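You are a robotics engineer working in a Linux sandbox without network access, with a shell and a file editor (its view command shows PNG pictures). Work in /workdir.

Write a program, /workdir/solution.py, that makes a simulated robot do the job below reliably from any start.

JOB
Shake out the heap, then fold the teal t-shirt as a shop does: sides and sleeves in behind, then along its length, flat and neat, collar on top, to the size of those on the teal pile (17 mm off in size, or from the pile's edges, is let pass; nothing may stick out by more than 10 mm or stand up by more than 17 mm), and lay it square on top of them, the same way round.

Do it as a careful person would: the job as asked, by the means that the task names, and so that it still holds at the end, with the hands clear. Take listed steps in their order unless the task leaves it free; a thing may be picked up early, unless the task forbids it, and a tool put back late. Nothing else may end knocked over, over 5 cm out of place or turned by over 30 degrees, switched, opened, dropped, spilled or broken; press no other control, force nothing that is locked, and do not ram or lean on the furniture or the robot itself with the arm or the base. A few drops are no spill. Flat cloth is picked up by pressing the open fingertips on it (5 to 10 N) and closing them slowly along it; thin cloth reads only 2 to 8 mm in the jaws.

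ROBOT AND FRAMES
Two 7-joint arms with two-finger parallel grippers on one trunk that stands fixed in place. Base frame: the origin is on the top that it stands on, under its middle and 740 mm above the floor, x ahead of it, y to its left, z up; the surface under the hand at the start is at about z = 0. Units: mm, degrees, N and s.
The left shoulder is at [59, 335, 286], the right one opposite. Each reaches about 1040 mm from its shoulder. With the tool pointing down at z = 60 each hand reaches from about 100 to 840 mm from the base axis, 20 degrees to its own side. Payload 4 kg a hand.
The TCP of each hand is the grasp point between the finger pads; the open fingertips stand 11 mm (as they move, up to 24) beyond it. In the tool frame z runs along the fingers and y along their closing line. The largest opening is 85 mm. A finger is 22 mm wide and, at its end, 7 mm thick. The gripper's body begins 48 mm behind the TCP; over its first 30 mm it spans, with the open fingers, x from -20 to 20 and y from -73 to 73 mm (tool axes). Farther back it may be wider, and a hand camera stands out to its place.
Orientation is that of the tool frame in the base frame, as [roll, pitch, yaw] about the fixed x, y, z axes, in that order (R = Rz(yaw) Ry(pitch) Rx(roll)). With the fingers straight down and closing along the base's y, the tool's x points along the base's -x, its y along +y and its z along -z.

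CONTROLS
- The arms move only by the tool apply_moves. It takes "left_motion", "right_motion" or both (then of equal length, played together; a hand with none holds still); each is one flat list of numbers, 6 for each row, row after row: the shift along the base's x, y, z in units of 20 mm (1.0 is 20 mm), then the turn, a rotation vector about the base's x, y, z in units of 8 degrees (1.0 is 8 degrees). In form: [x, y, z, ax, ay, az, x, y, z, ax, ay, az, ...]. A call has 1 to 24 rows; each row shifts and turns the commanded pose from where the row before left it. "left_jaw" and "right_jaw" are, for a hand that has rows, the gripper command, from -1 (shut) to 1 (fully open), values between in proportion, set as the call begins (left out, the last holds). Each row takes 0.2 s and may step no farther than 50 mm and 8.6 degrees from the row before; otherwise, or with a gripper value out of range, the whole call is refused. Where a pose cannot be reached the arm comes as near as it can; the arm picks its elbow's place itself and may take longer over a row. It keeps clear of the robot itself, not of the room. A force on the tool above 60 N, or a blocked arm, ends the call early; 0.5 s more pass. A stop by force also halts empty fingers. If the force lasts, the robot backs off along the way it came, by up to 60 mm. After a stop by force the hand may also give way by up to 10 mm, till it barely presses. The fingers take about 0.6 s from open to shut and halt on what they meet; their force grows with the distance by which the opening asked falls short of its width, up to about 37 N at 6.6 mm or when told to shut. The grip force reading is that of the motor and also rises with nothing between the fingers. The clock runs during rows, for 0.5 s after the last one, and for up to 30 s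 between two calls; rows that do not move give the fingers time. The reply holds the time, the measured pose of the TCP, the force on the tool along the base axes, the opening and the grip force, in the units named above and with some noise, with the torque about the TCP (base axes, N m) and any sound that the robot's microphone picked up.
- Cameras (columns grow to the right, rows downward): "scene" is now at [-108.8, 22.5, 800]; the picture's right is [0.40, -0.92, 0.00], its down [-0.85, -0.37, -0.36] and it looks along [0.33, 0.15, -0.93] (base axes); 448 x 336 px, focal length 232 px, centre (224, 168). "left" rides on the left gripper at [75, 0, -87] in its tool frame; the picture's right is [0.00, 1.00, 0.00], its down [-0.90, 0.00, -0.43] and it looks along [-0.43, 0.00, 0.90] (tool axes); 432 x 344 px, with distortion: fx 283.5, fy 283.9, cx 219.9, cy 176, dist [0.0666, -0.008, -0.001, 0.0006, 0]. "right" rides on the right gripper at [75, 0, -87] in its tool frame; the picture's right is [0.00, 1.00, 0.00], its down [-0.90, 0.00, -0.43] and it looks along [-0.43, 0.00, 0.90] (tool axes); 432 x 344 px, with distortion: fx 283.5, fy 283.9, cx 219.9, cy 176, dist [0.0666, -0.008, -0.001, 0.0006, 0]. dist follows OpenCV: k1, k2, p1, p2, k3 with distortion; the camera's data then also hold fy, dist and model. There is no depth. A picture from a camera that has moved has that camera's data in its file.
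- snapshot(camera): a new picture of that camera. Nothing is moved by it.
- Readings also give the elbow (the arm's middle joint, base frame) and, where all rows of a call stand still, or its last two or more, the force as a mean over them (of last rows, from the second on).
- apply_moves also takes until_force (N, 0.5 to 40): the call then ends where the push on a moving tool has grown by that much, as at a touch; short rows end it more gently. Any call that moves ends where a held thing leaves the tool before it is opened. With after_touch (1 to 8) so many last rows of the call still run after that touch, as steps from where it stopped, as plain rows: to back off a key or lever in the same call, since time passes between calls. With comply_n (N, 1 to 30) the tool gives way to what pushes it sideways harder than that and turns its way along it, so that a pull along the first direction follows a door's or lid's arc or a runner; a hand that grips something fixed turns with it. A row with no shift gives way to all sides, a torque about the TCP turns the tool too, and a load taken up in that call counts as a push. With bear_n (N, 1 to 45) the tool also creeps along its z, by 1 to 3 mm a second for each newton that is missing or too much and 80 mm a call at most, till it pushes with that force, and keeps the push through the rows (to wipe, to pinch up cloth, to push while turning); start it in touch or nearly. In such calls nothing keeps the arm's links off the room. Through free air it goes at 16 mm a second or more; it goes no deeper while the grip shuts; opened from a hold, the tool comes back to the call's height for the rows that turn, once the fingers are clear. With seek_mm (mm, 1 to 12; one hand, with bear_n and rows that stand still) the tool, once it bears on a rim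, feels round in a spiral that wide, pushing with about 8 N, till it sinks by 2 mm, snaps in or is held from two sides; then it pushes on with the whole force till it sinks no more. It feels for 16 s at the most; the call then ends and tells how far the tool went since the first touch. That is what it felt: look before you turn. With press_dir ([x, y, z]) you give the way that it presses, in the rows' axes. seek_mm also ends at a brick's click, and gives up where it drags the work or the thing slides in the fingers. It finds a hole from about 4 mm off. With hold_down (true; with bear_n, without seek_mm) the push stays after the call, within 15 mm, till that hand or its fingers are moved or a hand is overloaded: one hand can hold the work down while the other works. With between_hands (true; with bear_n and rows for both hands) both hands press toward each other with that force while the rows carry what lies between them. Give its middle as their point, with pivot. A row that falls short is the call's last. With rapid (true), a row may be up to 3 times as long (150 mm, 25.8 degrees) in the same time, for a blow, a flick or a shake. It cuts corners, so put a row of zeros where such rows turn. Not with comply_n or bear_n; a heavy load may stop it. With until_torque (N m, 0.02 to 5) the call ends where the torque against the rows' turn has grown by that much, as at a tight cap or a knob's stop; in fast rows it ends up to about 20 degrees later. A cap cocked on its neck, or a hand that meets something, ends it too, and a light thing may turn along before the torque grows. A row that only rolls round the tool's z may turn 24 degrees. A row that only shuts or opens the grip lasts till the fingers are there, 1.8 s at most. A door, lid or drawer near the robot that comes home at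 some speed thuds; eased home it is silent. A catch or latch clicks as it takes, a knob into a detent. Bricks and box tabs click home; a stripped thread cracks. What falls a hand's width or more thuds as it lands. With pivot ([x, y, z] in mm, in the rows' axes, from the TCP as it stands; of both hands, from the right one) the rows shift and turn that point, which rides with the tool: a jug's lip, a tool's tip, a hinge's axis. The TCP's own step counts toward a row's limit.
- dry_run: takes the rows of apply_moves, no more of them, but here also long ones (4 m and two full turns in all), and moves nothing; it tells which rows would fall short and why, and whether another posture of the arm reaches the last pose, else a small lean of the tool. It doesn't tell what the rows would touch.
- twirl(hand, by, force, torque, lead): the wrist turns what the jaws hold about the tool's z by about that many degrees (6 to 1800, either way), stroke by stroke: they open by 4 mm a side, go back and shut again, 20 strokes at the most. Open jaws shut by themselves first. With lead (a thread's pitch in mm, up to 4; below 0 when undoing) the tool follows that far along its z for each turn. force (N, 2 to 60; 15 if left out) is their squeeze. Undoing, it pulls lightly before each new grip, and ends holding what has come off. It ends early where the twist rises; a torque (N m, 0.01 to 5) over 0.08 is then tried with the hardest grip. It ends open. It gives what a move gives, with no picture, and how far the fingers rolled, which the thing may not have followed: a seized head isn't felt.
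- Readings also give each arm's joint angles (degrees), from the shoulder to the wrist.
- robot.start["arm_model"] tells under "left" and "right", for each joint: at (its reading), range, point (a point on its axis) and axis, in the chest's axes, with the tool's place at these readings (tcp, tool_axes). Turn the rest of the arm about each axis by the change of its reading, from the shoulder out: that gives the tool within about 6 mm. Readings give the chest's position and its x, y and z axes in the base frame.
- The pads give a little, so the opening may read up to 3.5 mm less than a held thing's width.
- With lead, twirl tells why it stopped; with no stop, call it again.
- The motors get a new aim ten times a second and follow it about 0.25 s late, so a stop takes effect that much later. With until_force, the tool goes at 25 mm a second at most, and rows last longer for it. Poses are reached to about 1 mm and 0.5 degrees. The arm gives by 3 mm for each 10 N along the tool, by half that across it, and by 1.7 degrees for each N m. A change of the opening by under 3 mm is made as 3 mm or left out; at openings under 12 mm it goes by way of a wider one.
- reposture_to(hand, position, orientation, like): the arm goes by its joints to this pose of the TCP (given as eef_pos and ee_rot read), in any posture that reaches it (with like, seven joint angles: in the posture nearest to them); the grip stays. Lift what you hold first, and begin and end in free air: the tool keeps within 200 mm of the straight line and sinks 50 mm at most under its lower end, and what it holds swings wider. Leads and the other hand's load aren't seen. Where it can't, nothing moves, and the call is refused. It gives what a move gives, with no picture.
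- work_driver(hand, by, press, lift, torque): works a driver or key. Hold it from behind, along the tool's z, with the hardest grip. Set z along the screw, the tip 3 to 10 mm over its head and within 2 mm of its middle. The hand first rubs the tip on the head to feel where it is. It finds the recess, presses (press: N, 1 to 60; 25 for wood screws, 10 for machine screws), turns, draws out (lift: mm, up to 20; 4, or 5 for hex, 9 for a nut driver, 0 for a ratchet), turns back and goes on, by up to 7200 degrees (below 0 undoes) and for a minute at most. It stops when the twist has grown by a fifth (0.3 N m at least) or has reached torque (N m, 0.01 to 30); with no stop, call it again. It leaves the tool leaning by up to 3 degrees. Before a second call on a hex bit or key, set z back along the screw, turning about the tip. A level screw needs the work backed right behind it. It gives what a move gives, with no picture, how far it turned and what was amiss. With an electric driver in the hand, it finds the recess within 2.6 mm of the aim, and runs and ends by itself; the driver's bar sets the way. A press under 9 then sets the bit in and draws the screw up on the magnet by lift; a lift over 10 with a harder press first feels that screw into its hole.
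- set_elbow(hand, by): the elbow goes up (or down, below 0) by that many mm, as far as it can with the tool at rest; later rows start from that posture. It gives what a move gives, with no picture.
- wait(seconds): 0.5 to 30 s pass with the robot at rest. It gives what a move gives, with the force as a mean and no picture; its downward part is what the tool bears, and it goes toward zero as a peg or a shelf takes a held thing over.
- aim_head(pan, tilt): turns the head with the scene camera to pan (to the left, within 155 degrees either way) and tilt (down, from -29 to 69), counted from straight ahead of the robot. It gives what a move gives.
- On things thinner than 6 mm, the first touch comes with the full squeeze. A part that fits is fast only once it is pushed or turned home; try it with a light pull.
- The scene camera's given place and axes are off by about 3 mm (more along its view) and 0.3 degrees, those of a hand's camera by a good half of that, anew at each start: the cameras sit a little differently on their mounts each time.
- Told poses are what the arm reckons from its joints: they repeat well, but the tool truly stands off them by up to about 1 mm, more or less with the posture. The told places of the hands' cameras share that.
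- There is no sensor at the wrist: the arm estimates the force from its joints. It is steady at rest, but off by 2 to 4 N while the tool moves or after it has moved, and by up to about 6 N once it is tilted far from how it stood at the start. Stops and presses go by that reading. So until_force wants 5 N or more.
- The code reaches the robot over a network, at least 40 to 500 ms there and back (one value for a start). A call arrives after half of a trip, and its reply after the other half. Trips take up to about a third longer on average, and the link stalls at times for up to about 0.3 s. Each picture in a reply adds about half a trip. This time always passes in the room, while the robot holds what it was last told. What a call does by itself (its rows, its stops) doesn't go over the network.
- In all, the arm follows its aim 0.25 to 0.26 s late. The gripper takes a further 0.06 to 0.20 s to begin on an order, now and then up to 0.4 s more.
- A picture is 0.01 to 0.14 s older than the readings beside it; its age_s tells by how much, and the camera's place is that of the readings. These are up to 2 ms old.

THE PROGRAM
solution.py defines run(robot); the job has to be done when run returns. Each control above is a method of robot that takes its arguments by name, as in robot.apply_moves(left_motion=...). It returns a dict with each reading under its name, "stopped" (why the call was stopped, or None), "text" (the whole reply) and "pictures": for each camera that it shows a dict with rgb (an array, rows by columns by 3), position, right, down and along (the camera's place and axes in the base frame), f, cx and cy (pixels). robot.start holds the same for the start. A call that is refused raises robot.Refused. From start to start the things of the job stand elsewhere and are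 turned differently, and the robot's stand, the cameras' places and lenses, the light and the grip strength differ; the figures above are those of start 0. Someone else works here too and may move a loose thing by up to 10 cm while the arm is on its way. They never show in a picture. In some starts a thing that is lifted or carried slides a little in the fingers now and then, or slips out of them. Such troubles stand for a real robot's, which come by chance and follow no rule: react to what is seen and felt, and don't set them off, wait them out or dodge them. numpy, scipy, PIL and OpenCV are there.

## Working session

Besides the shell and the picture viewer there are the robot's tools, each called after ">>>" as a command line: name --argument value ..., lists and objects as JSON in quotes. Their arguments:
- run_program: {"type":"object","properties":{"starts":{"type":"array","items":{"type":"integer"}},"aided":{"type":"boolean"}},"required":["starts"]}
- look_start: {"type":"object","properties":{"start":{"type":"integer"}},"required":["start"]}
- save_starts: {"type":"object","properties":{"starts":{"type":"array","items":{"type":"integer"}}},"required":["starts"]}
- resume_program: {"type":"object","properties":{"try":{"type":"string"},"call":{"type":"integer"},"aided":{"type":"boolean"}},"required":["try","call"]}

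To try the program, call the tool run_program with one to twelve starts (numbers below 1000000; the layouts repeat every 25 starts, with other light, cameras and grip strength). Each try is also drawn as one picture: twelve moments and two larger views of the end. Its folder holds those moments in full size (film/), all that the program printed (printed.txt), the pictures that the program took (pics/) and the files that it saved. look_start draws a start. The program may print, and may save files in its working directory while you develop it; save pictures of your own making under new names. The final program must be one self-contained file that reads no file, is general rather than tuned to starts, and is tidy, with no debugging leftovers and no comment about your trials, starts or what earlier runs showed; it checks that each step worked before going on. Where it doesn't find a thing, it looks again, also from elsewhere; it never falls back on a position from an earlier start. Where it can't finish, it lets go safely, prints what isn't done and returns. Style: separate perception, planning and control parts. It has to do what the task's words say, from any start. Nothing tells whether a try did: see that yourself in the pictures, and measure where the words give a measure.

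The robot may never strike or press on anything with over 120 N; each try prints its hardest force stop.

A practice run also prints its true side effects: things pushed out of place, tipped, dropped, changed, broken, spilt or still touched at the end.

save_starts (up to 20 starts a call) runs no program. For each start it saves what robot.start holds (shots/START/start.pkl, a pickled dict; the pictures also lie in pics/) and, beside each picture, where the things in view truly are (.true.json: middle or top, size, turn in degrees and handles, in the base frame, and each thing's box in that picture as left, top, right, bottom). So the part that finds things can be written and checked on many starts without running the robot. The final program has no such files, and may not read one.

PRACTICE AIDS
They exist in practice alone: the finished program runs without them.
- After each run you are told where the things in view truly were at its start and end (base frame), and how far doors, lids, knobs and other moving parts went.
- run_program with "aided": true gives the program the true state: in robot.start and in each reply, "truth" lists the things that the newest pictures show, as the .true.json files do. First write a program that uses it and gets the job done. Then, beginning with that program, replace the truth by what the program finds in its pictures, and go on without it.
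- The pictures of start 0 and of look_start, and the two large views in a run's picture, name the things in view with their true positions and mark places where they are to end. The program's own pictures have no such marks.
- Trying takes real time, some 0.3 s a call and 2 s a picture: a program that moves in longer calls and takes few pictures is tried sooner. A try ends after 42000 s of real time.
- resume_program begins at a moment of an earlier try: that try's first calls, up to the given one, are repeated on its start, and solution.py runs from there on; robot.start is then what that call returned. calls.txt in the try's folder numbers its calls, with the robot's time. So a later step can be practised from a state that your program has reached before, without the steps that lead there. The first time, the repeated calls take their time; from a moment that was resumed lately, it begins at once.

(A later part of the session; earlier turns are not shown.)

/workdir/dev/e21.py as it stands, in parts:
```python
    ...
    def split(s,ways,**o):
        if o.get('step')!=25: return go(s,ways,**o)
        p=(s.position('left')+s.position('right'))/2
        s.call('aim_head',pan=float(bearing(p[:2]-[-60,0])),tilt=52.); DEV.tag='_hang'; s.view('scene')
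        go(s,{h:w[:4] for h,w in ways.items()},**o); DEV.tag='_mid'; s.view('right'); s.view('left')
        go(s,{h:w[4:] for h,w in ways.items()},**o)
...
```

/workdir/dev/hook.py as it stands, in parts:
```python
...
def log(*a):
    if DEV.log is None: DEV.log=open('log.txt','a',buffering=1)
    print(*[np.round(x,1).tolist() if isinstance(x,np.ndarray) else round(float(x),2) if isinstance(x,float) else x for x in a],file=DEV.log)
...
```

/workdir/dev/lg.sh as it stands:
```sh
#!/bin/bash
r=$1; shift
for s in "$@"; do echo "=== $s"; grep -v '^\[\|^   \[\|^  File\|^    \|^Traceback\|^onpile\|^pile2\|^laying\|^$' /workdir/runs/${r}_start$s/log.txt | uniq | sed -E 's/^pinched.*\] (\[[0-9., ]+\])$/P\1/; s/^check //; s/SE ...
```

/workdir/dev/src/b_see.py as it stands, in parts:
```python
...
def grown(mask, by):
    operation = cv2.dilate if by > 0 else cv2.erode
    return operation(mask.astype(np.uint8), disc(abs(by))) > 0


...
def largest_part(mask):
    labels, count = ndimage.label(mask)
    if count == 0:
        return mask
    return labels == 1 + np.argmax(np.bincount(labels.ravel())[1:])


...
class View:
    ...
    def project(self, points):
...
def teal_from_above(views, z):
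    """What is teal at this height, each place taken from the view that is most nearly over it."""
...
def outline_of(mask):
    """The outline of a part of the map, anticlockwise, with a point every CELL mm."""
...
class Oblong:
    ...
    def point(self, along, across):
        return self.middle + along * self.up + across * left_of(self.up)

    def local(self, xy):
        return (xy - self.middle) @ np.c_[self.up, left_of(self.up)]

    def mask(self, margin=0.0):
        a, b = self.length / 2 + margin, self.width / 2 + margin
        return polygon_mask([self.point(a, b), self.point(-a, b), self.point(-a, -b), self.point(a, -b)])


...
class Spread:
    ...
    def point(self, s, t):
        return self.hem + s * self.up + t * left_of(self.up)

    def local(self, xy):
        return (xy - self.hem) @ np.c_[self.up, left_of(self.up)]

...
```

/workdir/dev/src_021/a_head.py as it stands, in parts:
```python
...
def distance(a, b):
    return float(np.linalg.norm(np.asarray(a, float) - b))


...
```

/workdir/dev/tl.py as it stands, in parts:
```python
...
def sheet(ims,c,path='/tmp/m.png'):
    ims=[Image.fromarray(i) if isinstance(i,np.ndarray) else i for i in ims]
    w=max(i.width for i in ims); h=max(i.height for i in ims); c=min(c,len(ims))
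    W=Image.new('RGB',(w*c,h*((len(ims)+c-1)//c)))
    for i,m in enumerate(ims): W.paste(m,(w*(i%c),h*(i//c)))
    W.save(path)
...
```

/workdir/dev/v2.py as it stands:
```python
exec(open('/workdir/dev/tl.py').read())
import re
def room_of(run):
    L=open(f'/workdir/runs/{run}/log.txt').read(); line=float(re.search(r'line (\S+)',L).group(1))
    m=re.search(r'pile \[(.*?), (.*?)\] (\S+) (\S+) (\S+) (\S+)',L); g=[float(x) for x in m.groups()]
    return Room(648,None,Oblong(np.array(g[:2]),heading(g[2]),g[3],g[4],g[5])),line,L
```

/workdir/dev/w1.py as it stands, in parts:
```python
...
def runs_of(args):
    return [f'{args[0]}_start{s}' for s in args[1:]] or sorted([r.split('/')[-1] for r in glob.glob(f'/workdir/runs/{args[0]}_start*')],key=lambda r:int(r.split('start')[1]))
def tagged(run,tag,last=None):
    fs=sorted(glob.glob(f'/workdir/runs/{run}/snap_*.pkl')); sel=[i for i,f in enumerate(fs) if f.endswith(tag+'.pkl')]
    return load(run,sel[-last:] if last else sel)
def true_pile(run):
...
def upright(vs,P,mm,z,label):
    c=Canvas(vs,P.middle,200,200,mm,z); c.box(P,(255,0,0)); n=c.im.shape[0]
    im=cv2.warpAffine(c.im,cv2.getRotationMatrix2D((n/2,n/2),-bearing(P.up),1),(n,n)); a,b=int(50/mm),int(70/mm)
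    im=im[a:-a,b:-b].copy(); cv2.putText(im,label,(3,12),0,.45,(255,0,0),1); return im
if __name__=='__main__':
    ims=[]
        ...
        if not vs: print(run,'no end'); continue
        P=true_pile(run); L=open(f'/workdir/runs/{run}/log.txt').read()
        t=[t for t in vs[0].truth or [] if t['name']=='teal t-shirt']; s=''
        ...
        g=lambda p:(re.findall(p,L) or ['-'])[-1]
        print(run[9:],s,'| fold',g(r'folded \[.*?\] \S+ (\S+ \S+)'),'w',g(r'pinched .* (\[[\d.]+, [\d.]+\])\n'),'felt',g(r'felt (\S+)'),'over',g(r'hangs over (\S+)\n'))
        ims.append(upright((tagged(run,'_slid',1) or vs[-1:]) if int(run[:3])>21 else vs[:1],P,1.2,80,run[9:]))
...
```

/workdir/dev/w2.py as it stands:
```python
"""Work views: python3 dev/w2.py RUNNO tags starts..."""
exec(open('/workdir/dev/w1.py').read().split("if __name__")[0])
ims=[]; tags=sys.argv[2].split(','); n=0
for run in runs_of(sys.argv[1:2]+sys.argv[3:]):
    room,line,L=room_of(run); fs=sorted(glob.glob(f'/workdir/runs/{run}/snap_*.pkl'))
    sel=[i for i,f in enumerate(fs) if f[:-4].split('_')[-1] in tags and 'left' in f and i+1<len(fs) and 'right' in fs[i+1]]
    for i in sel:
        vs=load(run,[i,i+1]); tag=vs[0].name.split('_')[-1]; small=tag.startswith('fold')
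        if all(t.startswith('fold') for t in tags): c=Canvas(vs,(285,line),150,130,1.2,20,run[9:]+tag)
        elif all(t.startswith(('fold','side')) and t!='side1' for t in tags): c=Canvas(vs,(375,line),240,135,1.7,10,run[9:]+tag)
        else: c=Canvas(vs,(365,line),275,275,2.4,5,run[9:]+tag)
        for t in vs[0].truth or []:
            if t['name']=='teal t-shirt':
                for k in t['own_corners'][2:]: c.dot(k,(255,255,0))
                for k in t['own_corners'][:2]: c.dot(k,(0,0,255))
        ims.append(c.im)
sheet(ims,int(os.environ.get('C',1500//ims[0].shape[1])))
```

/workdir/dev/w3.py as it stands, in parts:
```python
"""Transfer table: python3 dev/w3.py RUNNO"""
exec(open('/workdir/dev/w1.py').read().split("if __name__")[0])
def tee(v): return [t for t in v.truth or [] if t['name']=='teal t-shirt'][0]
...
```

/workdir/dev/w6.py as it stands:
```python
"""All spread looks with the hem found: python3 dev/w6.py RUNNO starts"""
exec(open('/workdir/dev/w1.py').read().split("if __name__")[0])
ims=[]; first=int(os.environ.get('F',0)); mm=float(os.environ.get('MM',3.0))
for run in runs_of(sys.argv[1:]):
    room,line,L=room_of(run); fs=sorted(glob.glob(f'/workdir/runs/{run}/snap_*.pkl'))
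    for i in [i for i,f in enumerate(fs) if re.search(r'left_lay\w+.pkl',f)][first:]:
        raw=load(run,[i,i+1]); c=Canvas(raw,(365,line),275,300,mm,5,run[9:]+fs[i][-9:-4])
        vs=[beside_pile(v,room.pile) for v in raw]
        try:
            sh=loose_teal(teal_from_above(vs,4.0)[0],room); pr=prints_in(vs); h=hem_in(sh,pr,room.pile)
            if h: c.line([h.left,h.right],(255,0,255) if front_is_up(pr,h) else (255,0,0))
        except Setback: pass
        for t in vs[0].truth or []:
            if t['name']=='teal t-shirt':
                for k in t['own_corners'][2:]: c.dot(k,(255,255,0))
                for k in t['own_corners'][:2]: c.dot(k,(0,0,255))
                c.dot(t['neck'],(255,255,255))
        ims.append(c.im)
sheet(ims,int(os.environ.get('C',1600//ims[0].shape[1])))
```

```bash
cd /workdir; cat > dev/w9.py <<'EOF'
"""Visible extents in the true pile's frame: python3 dev/w9.py RUNNO"""
exec(open('/workdir/dev/w1.py').read().split("if __name__")[0])
for run in runs_of(sys.argv[1:]):
    p=tagged(run,'_pat')
    if len(p)<4: continue
    P=true_pile(run); L=open(f'/workdir/runs/{run}/log.txt').read(); new=int(run[:3])>21
    vs=([p[3]]+[v for v in tagged(run,'_slid') if distance(v.place[:2],P.middle)<25 and v.place[2]<430]) if new else p[:1]
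    g=lambda p:(re.findall(p,L[:L.index('_pat ')]) or ['-'])[-1]
    s=run[4:]+' fold '+g(r'folded \[.*?\] \S+ (\S+ \S+)')
    for v in (vs[0],vs[-1])[:len(vs)]:
        t=largest_part(grown(grown(teal_from_above([v],76.)[0]&P.mask(60),6),-6)); o=P.local(outline_of(t))
        w=lambda a:(o[abs(o[:,0]-a)<4][:,1].max(),o[abs(o[:,0]-a)<4][:,1].min())
        s+=' | s %4d %4d t %4d %4d = %3d x %3d'%(o[:,0].min(),o[:,0].max(),o[:,1].min(),o[:,1].max(),np.ptp(o[:,0]),np.ptp(o[:,1]))+' w@-85 %d %d @0 %d %d @70 %d %d'%(*w(-85),*w(0),*w(70))
    print(s)
EOF
for r in 021 023; do python3 dev/w9.py $r; done; for r in 018 021 023; do for d in runs/${r}_start*; do echo -n "$(grep -m1 "crease is off" $d/log.txt | awk '{print $NF}') "; done; echo; done; grep -n "wanted - \|wanted(s) -\|TAPER =\|poly1d(\[TAPER" dev/src_018/* dev/src_021/* dev/src/* | cut -c1-200
```

```text
start50 fold 181.0 213.0 | s -111  116 t  -93   95 = 228 x 188 w@-85 85 -83 @0 90 -89 @70 95 -92
start51 fold 187.0 213.0 | s -116  115 t  -82  110 = 232 x 192 w@-85 89 -78 @0 101 -81 @70 108 -80
start52 fold 177.0 212.0 | s -116  107 t  -94   83 = 224 x 178 w@-85 74 -83 @0 80 -91 @70 80 -90
start55 fold 177.0 216.0 | s -116  111 t -100   90 = 228 x 190 w@-85 80 -85 @0 84 -96 @70 82 -100
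start56 fold 179.0 217.0 | s -120  112 t  -92   94 = 232 x 187 w@-85 80 -91 @0 90 -91 @70 94 -89
start57 fold 186.0 212.0 | s -110  112 t -111   89 = 223 x 200 w@-85 88 -88 @0 85 -104 @70 84 -110
start59 fold 188.0 209.5 | s -116  107 t  -89   98 = 224 x 188 w@-85 95 -78 @0 96 -85 @70 98 -85
start61 fold 179.0 208.0 | s -113  119 t -110   86 = 232 x 197 w@-85 75 -86 @0 83 -101 @70 85 -110
start64 fold 185.0 217.5 | s -113  115 t  -81  103 = 229 x 184 w@-85 99 -77 @0 100 -80 @70 100 -80
start39 fold 180.0 216.0 | s -122  108 t  -88   97 = 231 x 185 w@-85 87 -84 @0 92 -85 @70 95 -85 | s -121  111 t  -90   96 = 232 x 186 w@-85 86 -84 @0 92 -85 @70 93 -85
start61 fold 182.5 216.0 | s -113  114 t -102   86 = 228 x 189 w@-85 80 -87 @0 81 -96 @70 85 -101 | s -113  114 t  -98   89 = 228 x 187 w@-85 80 -86 @0 84 -93 @70 88 -97
start62 fold 174.0 221.5 | s -116  116 t  -88   92 = 233 x 180 w@-85 82 -84 @0 85 -85 @70 86 -83 | s -117  115 t  -88   91 = 232 x 179 w@-85 80 -84 @0 85 -86 @70 84 -86
start76 fold 183.0 224.0 | s -117  122 t  -88  104 = 239 x 192 w@-85 91 -86 @0 101 -84 @70 104 -81 | s -117  121 t  -89   98 = 239 x 187 w@-85 89 -88 @0 96 -88 @70 98 -84
start82 fold 183.0 218.0 | s -119  107 t  -97  102 = 227 x 199 w@-85 84 -85 @0 97 -97 @70 101 -88 | s -115  110 t  -96  103 = 226 x 200 w@-85 86 -81 @0 99 -96 @70 102 -89
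start83 fold 183.0 220.0 | s -117  121 t  -92  111 = 239 x 203 w@-85 89 -92 @0 104 -87 @70 110 -80 | s -117  121 t  -93  105 = 239 x 199 w@-85 87 -93 @0 99 -90 @70 105 -89
start88 fold 191.5 226.0 | s -107  118 t  -90  100 = 225 x 191 w@-85 95 -86 @0 96 -86 @70 99 -89 | s -110  118 t  -94   97 = 229 x 191 w@-85 94 -87 @0 94 -89 @70 95 -93
-3.95 -6.4 -4.77 -7.62 3.01 -1.54 -1.4 0.03 -9.16  -2.67 -4.28 
-0.64 2.08 -10.07 -2.54 -3.44 1.35 -8.48 -2.94 -6.33  -3.38 -2.67 
-1.11 -11.79 -18.68  -7.72   -4.79 -14.1 -7.58 -3.46 -6.16 
dev/src_018/e_job.py:254:        self.insist(self.fold_side, flat, "left", wanted - 8.0)
dev/src_018/e_job.py:260:        self.insist(self.fold_side, flat, "right", lambda s: wanted(s) - 4.0 - np.clip(over(s), -7.0, 7.0))
dev/src_021/c_plan.py:11:TAPER = 0.045
dev/src_021/c_plan.py:247:    return np.poly1d([TAPER, pile.width / 2 + 2.0 - 330.0 * TAPER])
dev/src_021/e_job.py:303:        self.insist(self.fold_side, flat, "left", wanted - 8.0)
dev/src_021/e_job.py:309:        self.insist(self.fold_side, flat, "right", lambda s: wanted(s) - 4.0 - np.clip(over(s), -7.0, 7.0))
dev/src_021/e_job.py:314:            spots = [(s, wanted(s) - PAT_INSET) for s in (42, 140, 240)] + [(335, 66), (310, 30)]
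dev/src/c_plan.py:11:TAPER = 0.035
dev/src/c_plan.py:256:    return np.poly1d([TAPER, pile.width / 2 + 2.0 - 330.0 * TAPER])
dev/src/e_job.py:313:        self.insist(self.fold_side, flat, "left", wanted - 8.0)
dev/src/e_job.py:319:        self.insist(self.fold_side, flat, "right", lambda s: wanted(s) - 4.0 - np.clip(over(s), -7.0, 7.0))
dev/src/e_job.py:325:            spots = [(s, wanted(s) - 10.0) for s in (42, 140, 240)] + [(335, 66), (310, 30)]
```

```bash
cd /workdir; cat > /tmp/z.py <<'EOF'
exec(open('/workdir/dev/w1.py').read().split("if __name__")[0])
ims=[]
for r in ('021','023'):
  for run in runs_of([r]):
    p=tagged(run,'_pat')
    if len(p)<4: continue
    P=true_pile(run); v=p[3] if r=='023' else p[0]
    L=open(f'/workdir/runs/{run}/log.txt').read(); t=re.findall(r'tune \S+ (\S+) (\S+)',L)
    im=upright([v],P,1.0,78,run[2:3]+'/'+run[9:]+' '+' '.join(t[0] if t else []))
    ims.append(im[10:200])
sheet(ims,6)
EOF
python3 /tmp/z.py
```

```text
(no output)
```

View /tmp/m.png

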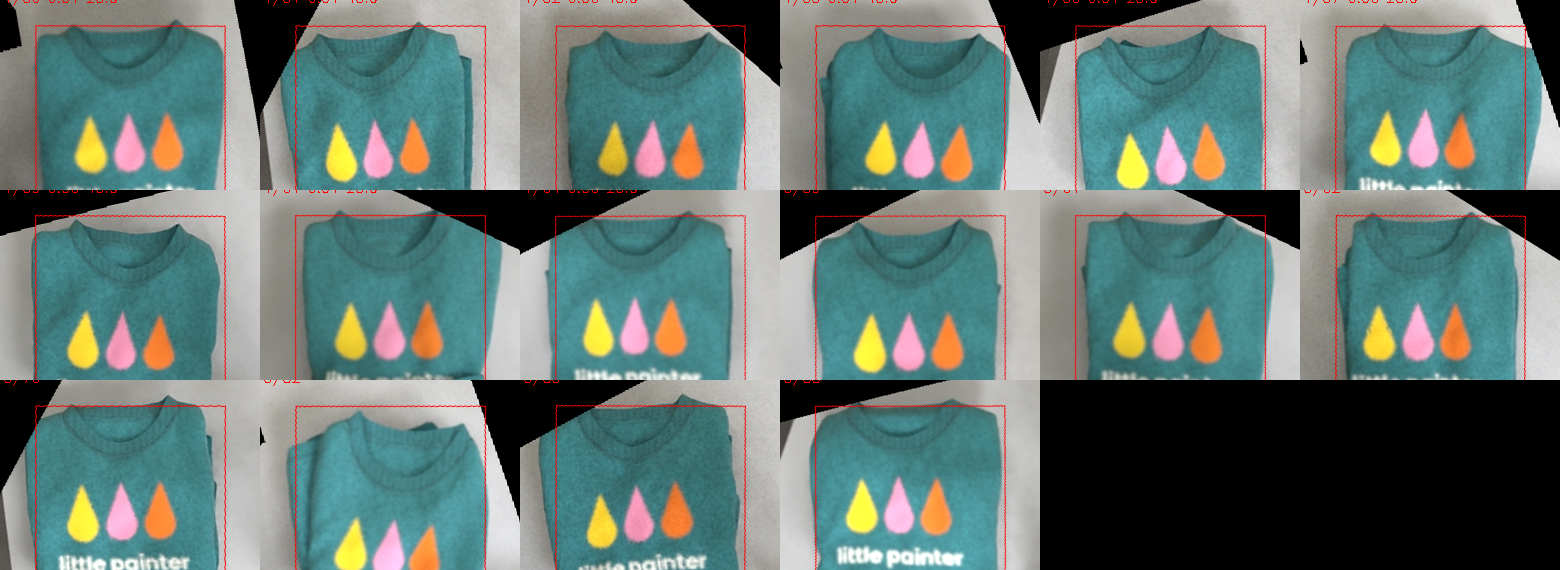

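```bash
cd /workdir; cat > /tmp/z.py <<'EOF'
exec(open('/workdir/dev/w1.py').read().split("if __name__")[0])
ims=[]
for r in ('018','021','023'):
  for run in runs_of([r]):
    p=tagged(run,'_pat')
    if len(p)<4: continue
    P=true_pile(run); v=p[3] if r=='023' else p[0]
    s,t=np.meshgrid(np.arange(110,-30,-1.),np.arange(125,-125,-1.),indexing='ij')
    px=v.project(np.dstack([P.point(s[...,None],t[...,None]),np.full(s.shape,78.)])).astype(np.float32)
    g=cv2.remap(np.log(v.rgb[...,1:].mean(axis=2)+.02).astype(np.float32),px,None,cv2.INTER_CUBIC)
    g=ndimage.gaussian_filter(g,(3,.8)); m=np.median(g[:,60:190])
    im=np.clip(150+(g-m)*330,0,255).astype(np.uint8); im=np.dstack([im]*3).copy(); cv2.putText(im,run[2:3]+'/'+run[9:],(100,12),0,.45,(255,0,0),1)
    ims.append(im)
sheet(ims,6)
EOF
python3 /tmp/z.py
```

```text
(no output)
```

View /tmp/m.png

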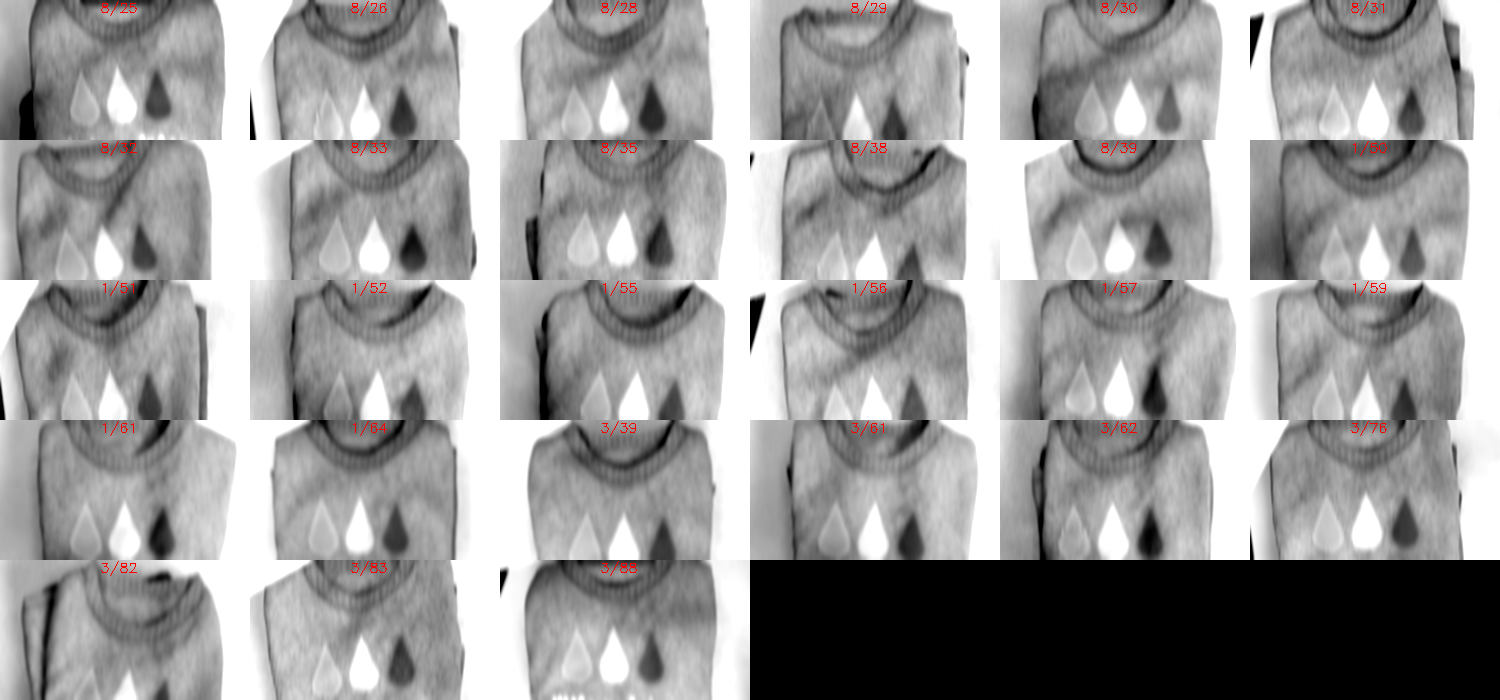

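```bash
cd /workdir; for s in 82 77 75; do grep -A18 '^PULL' runs/023_start$s/log.txt | grep -v snap | cut -c1-200 | tail -9; echo; done; MM=3.0 C=7 python3 dev/w6.py 023 82 75
```

```text
[82] t=189.5 r=153 L[217, -92, 26] F[1, -2, 7] w3.2 q[65, 41, -5, 17] | R[542, -252, 26] F[0, -2, 11] w4.5 q[9, 44, 0, 76]
pinched [215.9, -90.6, 23.2, 86.0, 0.0, 0.0] [541.1, -253.9, 23.2, -94.0, -0.0, -0.0] [3.2, 4.5]
[83] t=191.3 r=56 L[216, -91, 90] F[0, 0, 2] w2.9 q[64, 34, -7, 18] | R[542, -254, 90] F[2, -1, 2] w3.5 q[9, 38, 0, 76]
[84] t=193.1 r=41 L[199, -82, 90] F[1, -2, 1] w2.9 q[65, 33, -7, 16] | R[558, -262, 91] F[3, 0, -1] w2.9 q[7, 39, 0, 78]   ! ["stopped in row 2 (right hand): the force on the tool changed by as much a
span 363.88 389.82
[85] t=194.4 r=27 L[204, -85, 33] F[2, -1, 2] w2.9 q[65, 40, -7, 16] | R[553, -260, 34] F[2, -1, 2] w2.9 q[8, 44, 0, 76]
[86] t=195.8 r=26 L[204, -84, 33] F[2, -1, 2] w35.8 q[65, 40, -7, 16] | R[553, -260, 34] F[3, -1, 1] w35.8 q[8, 44, 0, 76]
[87] t=198.0 r=14 L[204, -85, 182] F[2, -1, 2] w35.8 q[62, 25, -10, 18] | R[553, -260, 181] F[0, -1, 3] w35.8 q[7, 31, -1, 76]
[88] t=199.4 r=3 L[360, -11, 395] F[0, 0, 2] w85.1 q[34, 11, -7, 49] | R[360, -329, 395] F[1, 0, 2] w85.1 q[-13, -1, 2, 105]

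[188] t=421.8 r=173 L[234, 74, 27] F[-1, 2, 8] w3.2 q[54, 32, -1, 37] | R[583, -94, 26] F[0, 2, 7] w2.9 q[20, 53, -6, 56]
pinched [234.5, 75.2, 23.2, 85.0, 0.0, 0.0] [580.9, -95.6, 23.2, -95.0, -0.0, -0.0] [3.2, 2.9]
[189] t=423.0 r=29 L[235, 75, 89] F[0, 3, -1] w2.9 q[53, 22, -2, 37] | R[581, -95, 92] F[0, 1, -1] w2.9 q[20, 47, -7, 56]
[190] t=425.9 r=82 L[196, 94, 90] F[3, 0, -3] w2.9 q[57, 19, -2, 32] | R[618, -113, 90] F[-2, 2, 0] w2.9 q[33, 41, 8, 39]   ! ["stopped in row 4 (right hand): the force on the tool changed by as much 
span 386.23 458.26
[191] t=427.1 r=33 L[200, 91, 46] F[1, 1, -1] w2.9 q[57, 27, -2, 32] | R[612, -109, 51] F[0, 1, 0] w2.9 q[28, 45, 2, 43]   ! ['stops so far: 1, the hardest at 60 N', 'stopped in row 2 (right hand): th
SETBACK in pull_out_pleat : stopped in row 2 (right hand): the force on the tool passed its limit at 60 N (the readings are from after the stop); the commanded pose is now the measured one
SETBACK in spread : stopped in row 2 (right hand): the force on the tool passed its limit at 60 N (the readings are from after the stop); the commanded pose is now the measured one
LETGO

[312] t=681.5 r=134 L[213, -33, 27] F[-1, 0, 8] w2.9 q[57, 38, -13, 0] | R[546, -147, 26] F[-1, 0, 6] w3.2 q[21, 47, 2, -104]
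pinched [212.0, -33.2, 23.2, 94.5, -0.0, 0.0] [546.3, -147.2, 23.2, -265.5, -0.0, 0.0] [2.9, 3.2]
[313] t=682.7 r=33 L[212, -32, 91] F[0, 1, -1] w2.3 q[54, 30, -17, 3] | R[546, -147, 90] F[0, 0, -1] w3.2 q[21, 41, 1, -105]
[314] t=685.1 r=45 L[170, -18, 91] F[2, -1, -1] w2.3 q[59, 28, -17, -2] | R[588, -162, 90] F[-2, 1, -1] w3.2 q[19, 43, 2, -103]
span 353.16 430.3
[315] t=686.1 r=17 L[176, -20, 35] F[1, 0, 0] w2.3 q[61, 35, -13, -5] | R[582, -161, 34] F[-1, 0, 0] w3.2 q[19, 48, 2, -102]
[316] t=687.5 r=24 L[176, -19, 36] F[0, 0, 0] w36.4 q[61, 35, -13, -5] | R[583, -160, 34] F[-1, 0, 0] w36.4 q[19, 48, 2, -102]
[317] t=688.9 r=15 L[176, -19, 183] F[1, 0, -1] w36.4 q[53, 18, -23, 4] | R[580, -160, 183] F[0, 0, -1] w36.4 q[20, 34, 3, -104]
[318] t=692.2 r=5 L[360, 90, 397] F[-1, 0, -1] w85.1 q[18, 3, -9, 63] | R[360, -229, 395] F[1, 0, -2] w85.1 q[-54, 44, -120, 28]
```

View /tmp/m.png

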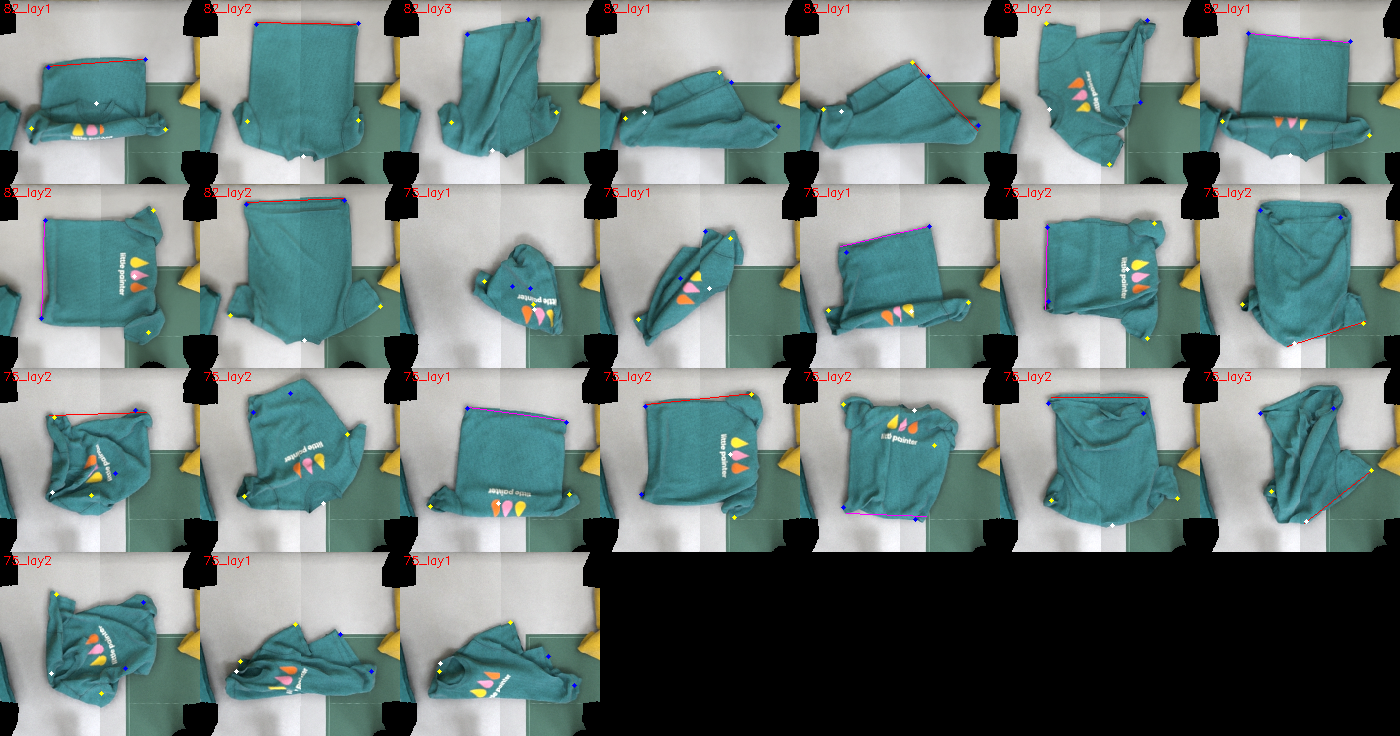

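```bash
cd /workdir; dev/lg.sh 018 37 | cut -c1-900; dev/lg.sh 021 54 62 63 61 | cut -c1-1100; grep -h "left the tool\|slid\|slip" runs/01[4-9]*/log.txt runs/02*/log.txt | grep '^\[' | cut -c1-250 | head -30
```

```text
=== 37
pile [288.2, 313.9] -11.5 180.0 221.0 55.68 wall 640.0 line -20.0|P[7.2, 3.5]|span 399.2|flat no 285.91|P[4.5, 2.9]|flat no 301.65|P[4.8, 3.5]|flat no 298.51|P[4.5, 3.5]|flat no 290.55|P[4.8, 4.0]|flat no 300.22|P[4.8, 4.0]|flat no 306.4|P[4.5, 3.5]|LETGO|P[3.5, 4.8]|span 435.0|flat no 315.42|P[4.5, 2.4]|ValueError: arange: cannot compute length
=== 54
tune 6.0 0.06 25.0 4.0|pile [292.0, 354.4] -8.2 178.0 218.5 50.89 wall 642.0 line 0.0|P[6.5, 5.9]|span 175.7 373.6|flat no 89672.0|hem 304.19 0.41|P[3.6, 3.2]|span 268.19 301.0|flat [562.1, -6.7] 179.36 413.51 159.03|ridge 18.03|P[5.6, 4.9]|the first side's crease is off -2.54|P[4.0, 4.3]|the width is off -23.82|!check : the width is off by 24 mm
=== 62
tune 6.0 0.04 45.0 1.0|pile [290.8, 313.0] -12.2 179.0 220.0 54.95 wall 652.0 line -20.0|MOVED|!pinch : the shirt has been moved|!open_heap : the shirt has been moved|!pinch : a pinch came up empty|!open_heap : a pinch came up empty|!pinch : a pinch came up empty|!open_heap : a pinch came up empty
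=== 63
tune 16.0 0.06 45.0 4.0|pile [120.2, 546.0] 19.2 179.0 220.5 49.94 wall 650.0 line 75.0|P[6.7, 6.3]|span 185.02 373.1|flat no 81832.0|hem 291.31 2.62|P[3.7, 4.1]|span 255.31 287.6|flat [576.2, 84.8] -179.36 417.69 157.02|ridge 20.7|P[5.9, 4.4]|the first side's crease is off -3.38|P[4.8, 6.7]|the width is off -15.9|strip [593.3, 87.1] -177.5 431.03 81.15|P[4.1, 4.4]
=== 61
tune 16.0 0.04 25.0 4.0|pile [284.0, 341.4] -20.8 179.5 219.5 55.76 wall 646.0 line -5.0|P[6.1, 5.7]|span 182.7 363.6|flat no 83656.0|hem 276.32 5.24|P[2.7, 2.7]|span 240.32 262.7|flat [570.4, -8.8] 177.48 406.57 158.23|ridge 83.87|hem 300.15 0.34|P[3.4, 3.4]|span 264.15 286.0|flat [568.0, 7.0] 180.0 401.97 159.0|P[4.2, 2.3]|the first side's crease is off -6.33|P[4.6, 5.3]|the width is off -11.56|strip [580.7, 12.5] -176.87 407.58 85.24|P[5.3, 4.6]|folded [290.2, -3.1] -175.4 178.0 206.5 20.0|the length is off -8.0|a part sticks out 6.79|folded [289.9, -2.7] -174.4 179.0 208.0 20.0|P[7.2, 6.8]|felt 24.0|it hangs over 23.01|!check : it hangs over by 23 mm|!finish : it hangs over by 23 mm
[149] t=341.5 r=153 L[143, 319, 101] F[-1, -1, 0] w0.0 q[9, 36, -57] | R[184, 189, 103] F[2, 1, -1] w6.5 q[67, -13, 22]   ! ['stopped in row 17 (left hand): the held thing left the tool; the commanded pose is now the measured one']
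[186] t=420.3 r=40 L[253, 219, 114] F[1, -1, 0] w43.5 q[29, 10, 0, -23] | R[340, -519, 381] F[0, 0, 0] w34.4 q[-25, 3, 9, 14]   ! ['stopped in row 3 (left hand): the held thing left the tool; the commanded pose is now the measured one']
[180] t=420.9 r=49 L[216, 636, 102] F[-2, 0, 2] w43.7 q[-66, 23, -4, 29] | R[340, -520, 380] F[1, 1, -1] w34.3 q[-32, 3, 1, 14]   ! ['stopped in row 4 (left hand): the held thing left the tool; the commanded pose is now the measured one']
[188] t=470.4 r=39 L[261, 365, 113] F[-2, -2, 0] w44.1 q[-9, 9, 0, 5] | R[340, -520, 380] F[1, 0, 0] w34.6 q[-31, 3, 3, 14]   ! ['stopped in row 3 (left hand): the held thing left the tool; the commanded pose is now the measured one']
[190] t=477.6 r=37 L[182, 268, 141] F[-1, -4, 1] w44.1 q[6, 10, -7, -13] | R[341, -520, 380] F[0, 0, -1] w34.6 q[-31, 3, 3, 14]   ! ['stopped in row 3 (left hand): the held thing left the tool; the commanded pose is now the measured one']
[184] t=426.8 r=32 L[262, 536, 108] F[1, 1, 2] w43.7 q[-23, 18, 27, 74] | R[340, -520, 380] F[0, -1, 2] w33.9 q[-32, 3, 2, 14]   ! ['stopped in row 3 (left hand): the held thing left the tool; the commanded pose is now the measured one']
[135] t=314.2 r=45 L[551, 130, 100] F[0, -2, 1] w0.0 q[15, 40, 0, -97] | R[556, 35, 99] F[0, 0, -1] w4.4 q[37, 51, 2, -122]   ! ['stopped in row 4 (left hand): the held thing left the tool; the commanded pose is now the measured one']
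[200] t=462.9 r=41 L[243, 610, 167] F[0, -2, 2] w80.0 q[-54, 14, 3, 112] | R[340, -520, 380] F[0, 0, -1] w33.5 q[-26, 3, 8, 15]   ! ['stopped in row 2 (left hand): the held thing left the tool; the commanded pose is now the measured one']
[215] t=483.0 r=39 L[256, 600, 167] F[-3, 1, 2] w80.0 q[-54, 14, 0, 113] | R[340, -520, 380] F[0, 0, -1] w33.5 q[-26, 3, 8, 15]   ! ['stopped in row 2 (left hand): the held thing left the tool; the commanded pose is now the measured one']
[304] t=656.6 r=159 L[393, 148, 34] F[-2, 0, 6] w5.9 q[27, 35, -1, 48] | R[172, 104, 28] F[0, 0, 1] w4.7 q[72, 41, -4, 20]   ! ['stopped in row 1 (left hand): the held thing left the tool; the commanded pose is now the measured one']
[196] t=467.4 r=53 L[252, 565, 165] F[0, 0, 1] w80.3 q[-43, 11, 8, -26] | R[340, -520, 380] F[0, 1, 0] w34.4 q[-26, 3, 8, 15]   ! ['stopped in row 2 (left hand): the held thing left the tool; the commanded pose is now the measured one']
[379] t=857.8 r=26 L[266, 165, 170] F[1, -2, 2] w80.3 q[37, 6, 0, -117] | R[340, -520, 380] F[2, 0, 0] w33.6 q[-31, 3, 3, 14]   ! ['stopped in row 2 (left hand): the held thing left the tool; the commanded pose is now the measured one']
[204] t=472.4 r=41 L[146, 544, 166] F[1, 1, -1] w79.9 q[-66, 2, 1, -40] | R[340, -520, 380] F[0, 0, 0] w34.0 q[-27, 3, 6, 14]   ! ['stopped in row 2 (left hand): the held thing left the tool; the commanded pose is now the measured one']
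[218] t=494.6 r=42 L[99, 530, 165] F[1, 2, -1] w79.9 q[-103, 1, -23, -28] | R[340, -520, 380] F[-1, 0, 1] w34.0 q[-27, 3, 6, 14]   ! ['stopped in row 2 (left hand): the held thing left the tool; the commanded pose is now the measured one']
[232] t=515.5 r=33 L[99, 530, 166] F[0, 2, 0] w79.9 q[-107, 1, -26, -27] | R[340, -520, 380] F[-1, 0, 1] w34.0 q[-27, 3, 6, 14]   ! ['stopped in row 2 (left hand): the held thing left the tool; the commanded pose is now the measured one']
```

```bash
cd /workdir; C=6 python3 dev/w2.py 023 lay2,side1,side2 80 61 85
```

```text
(no output)
```

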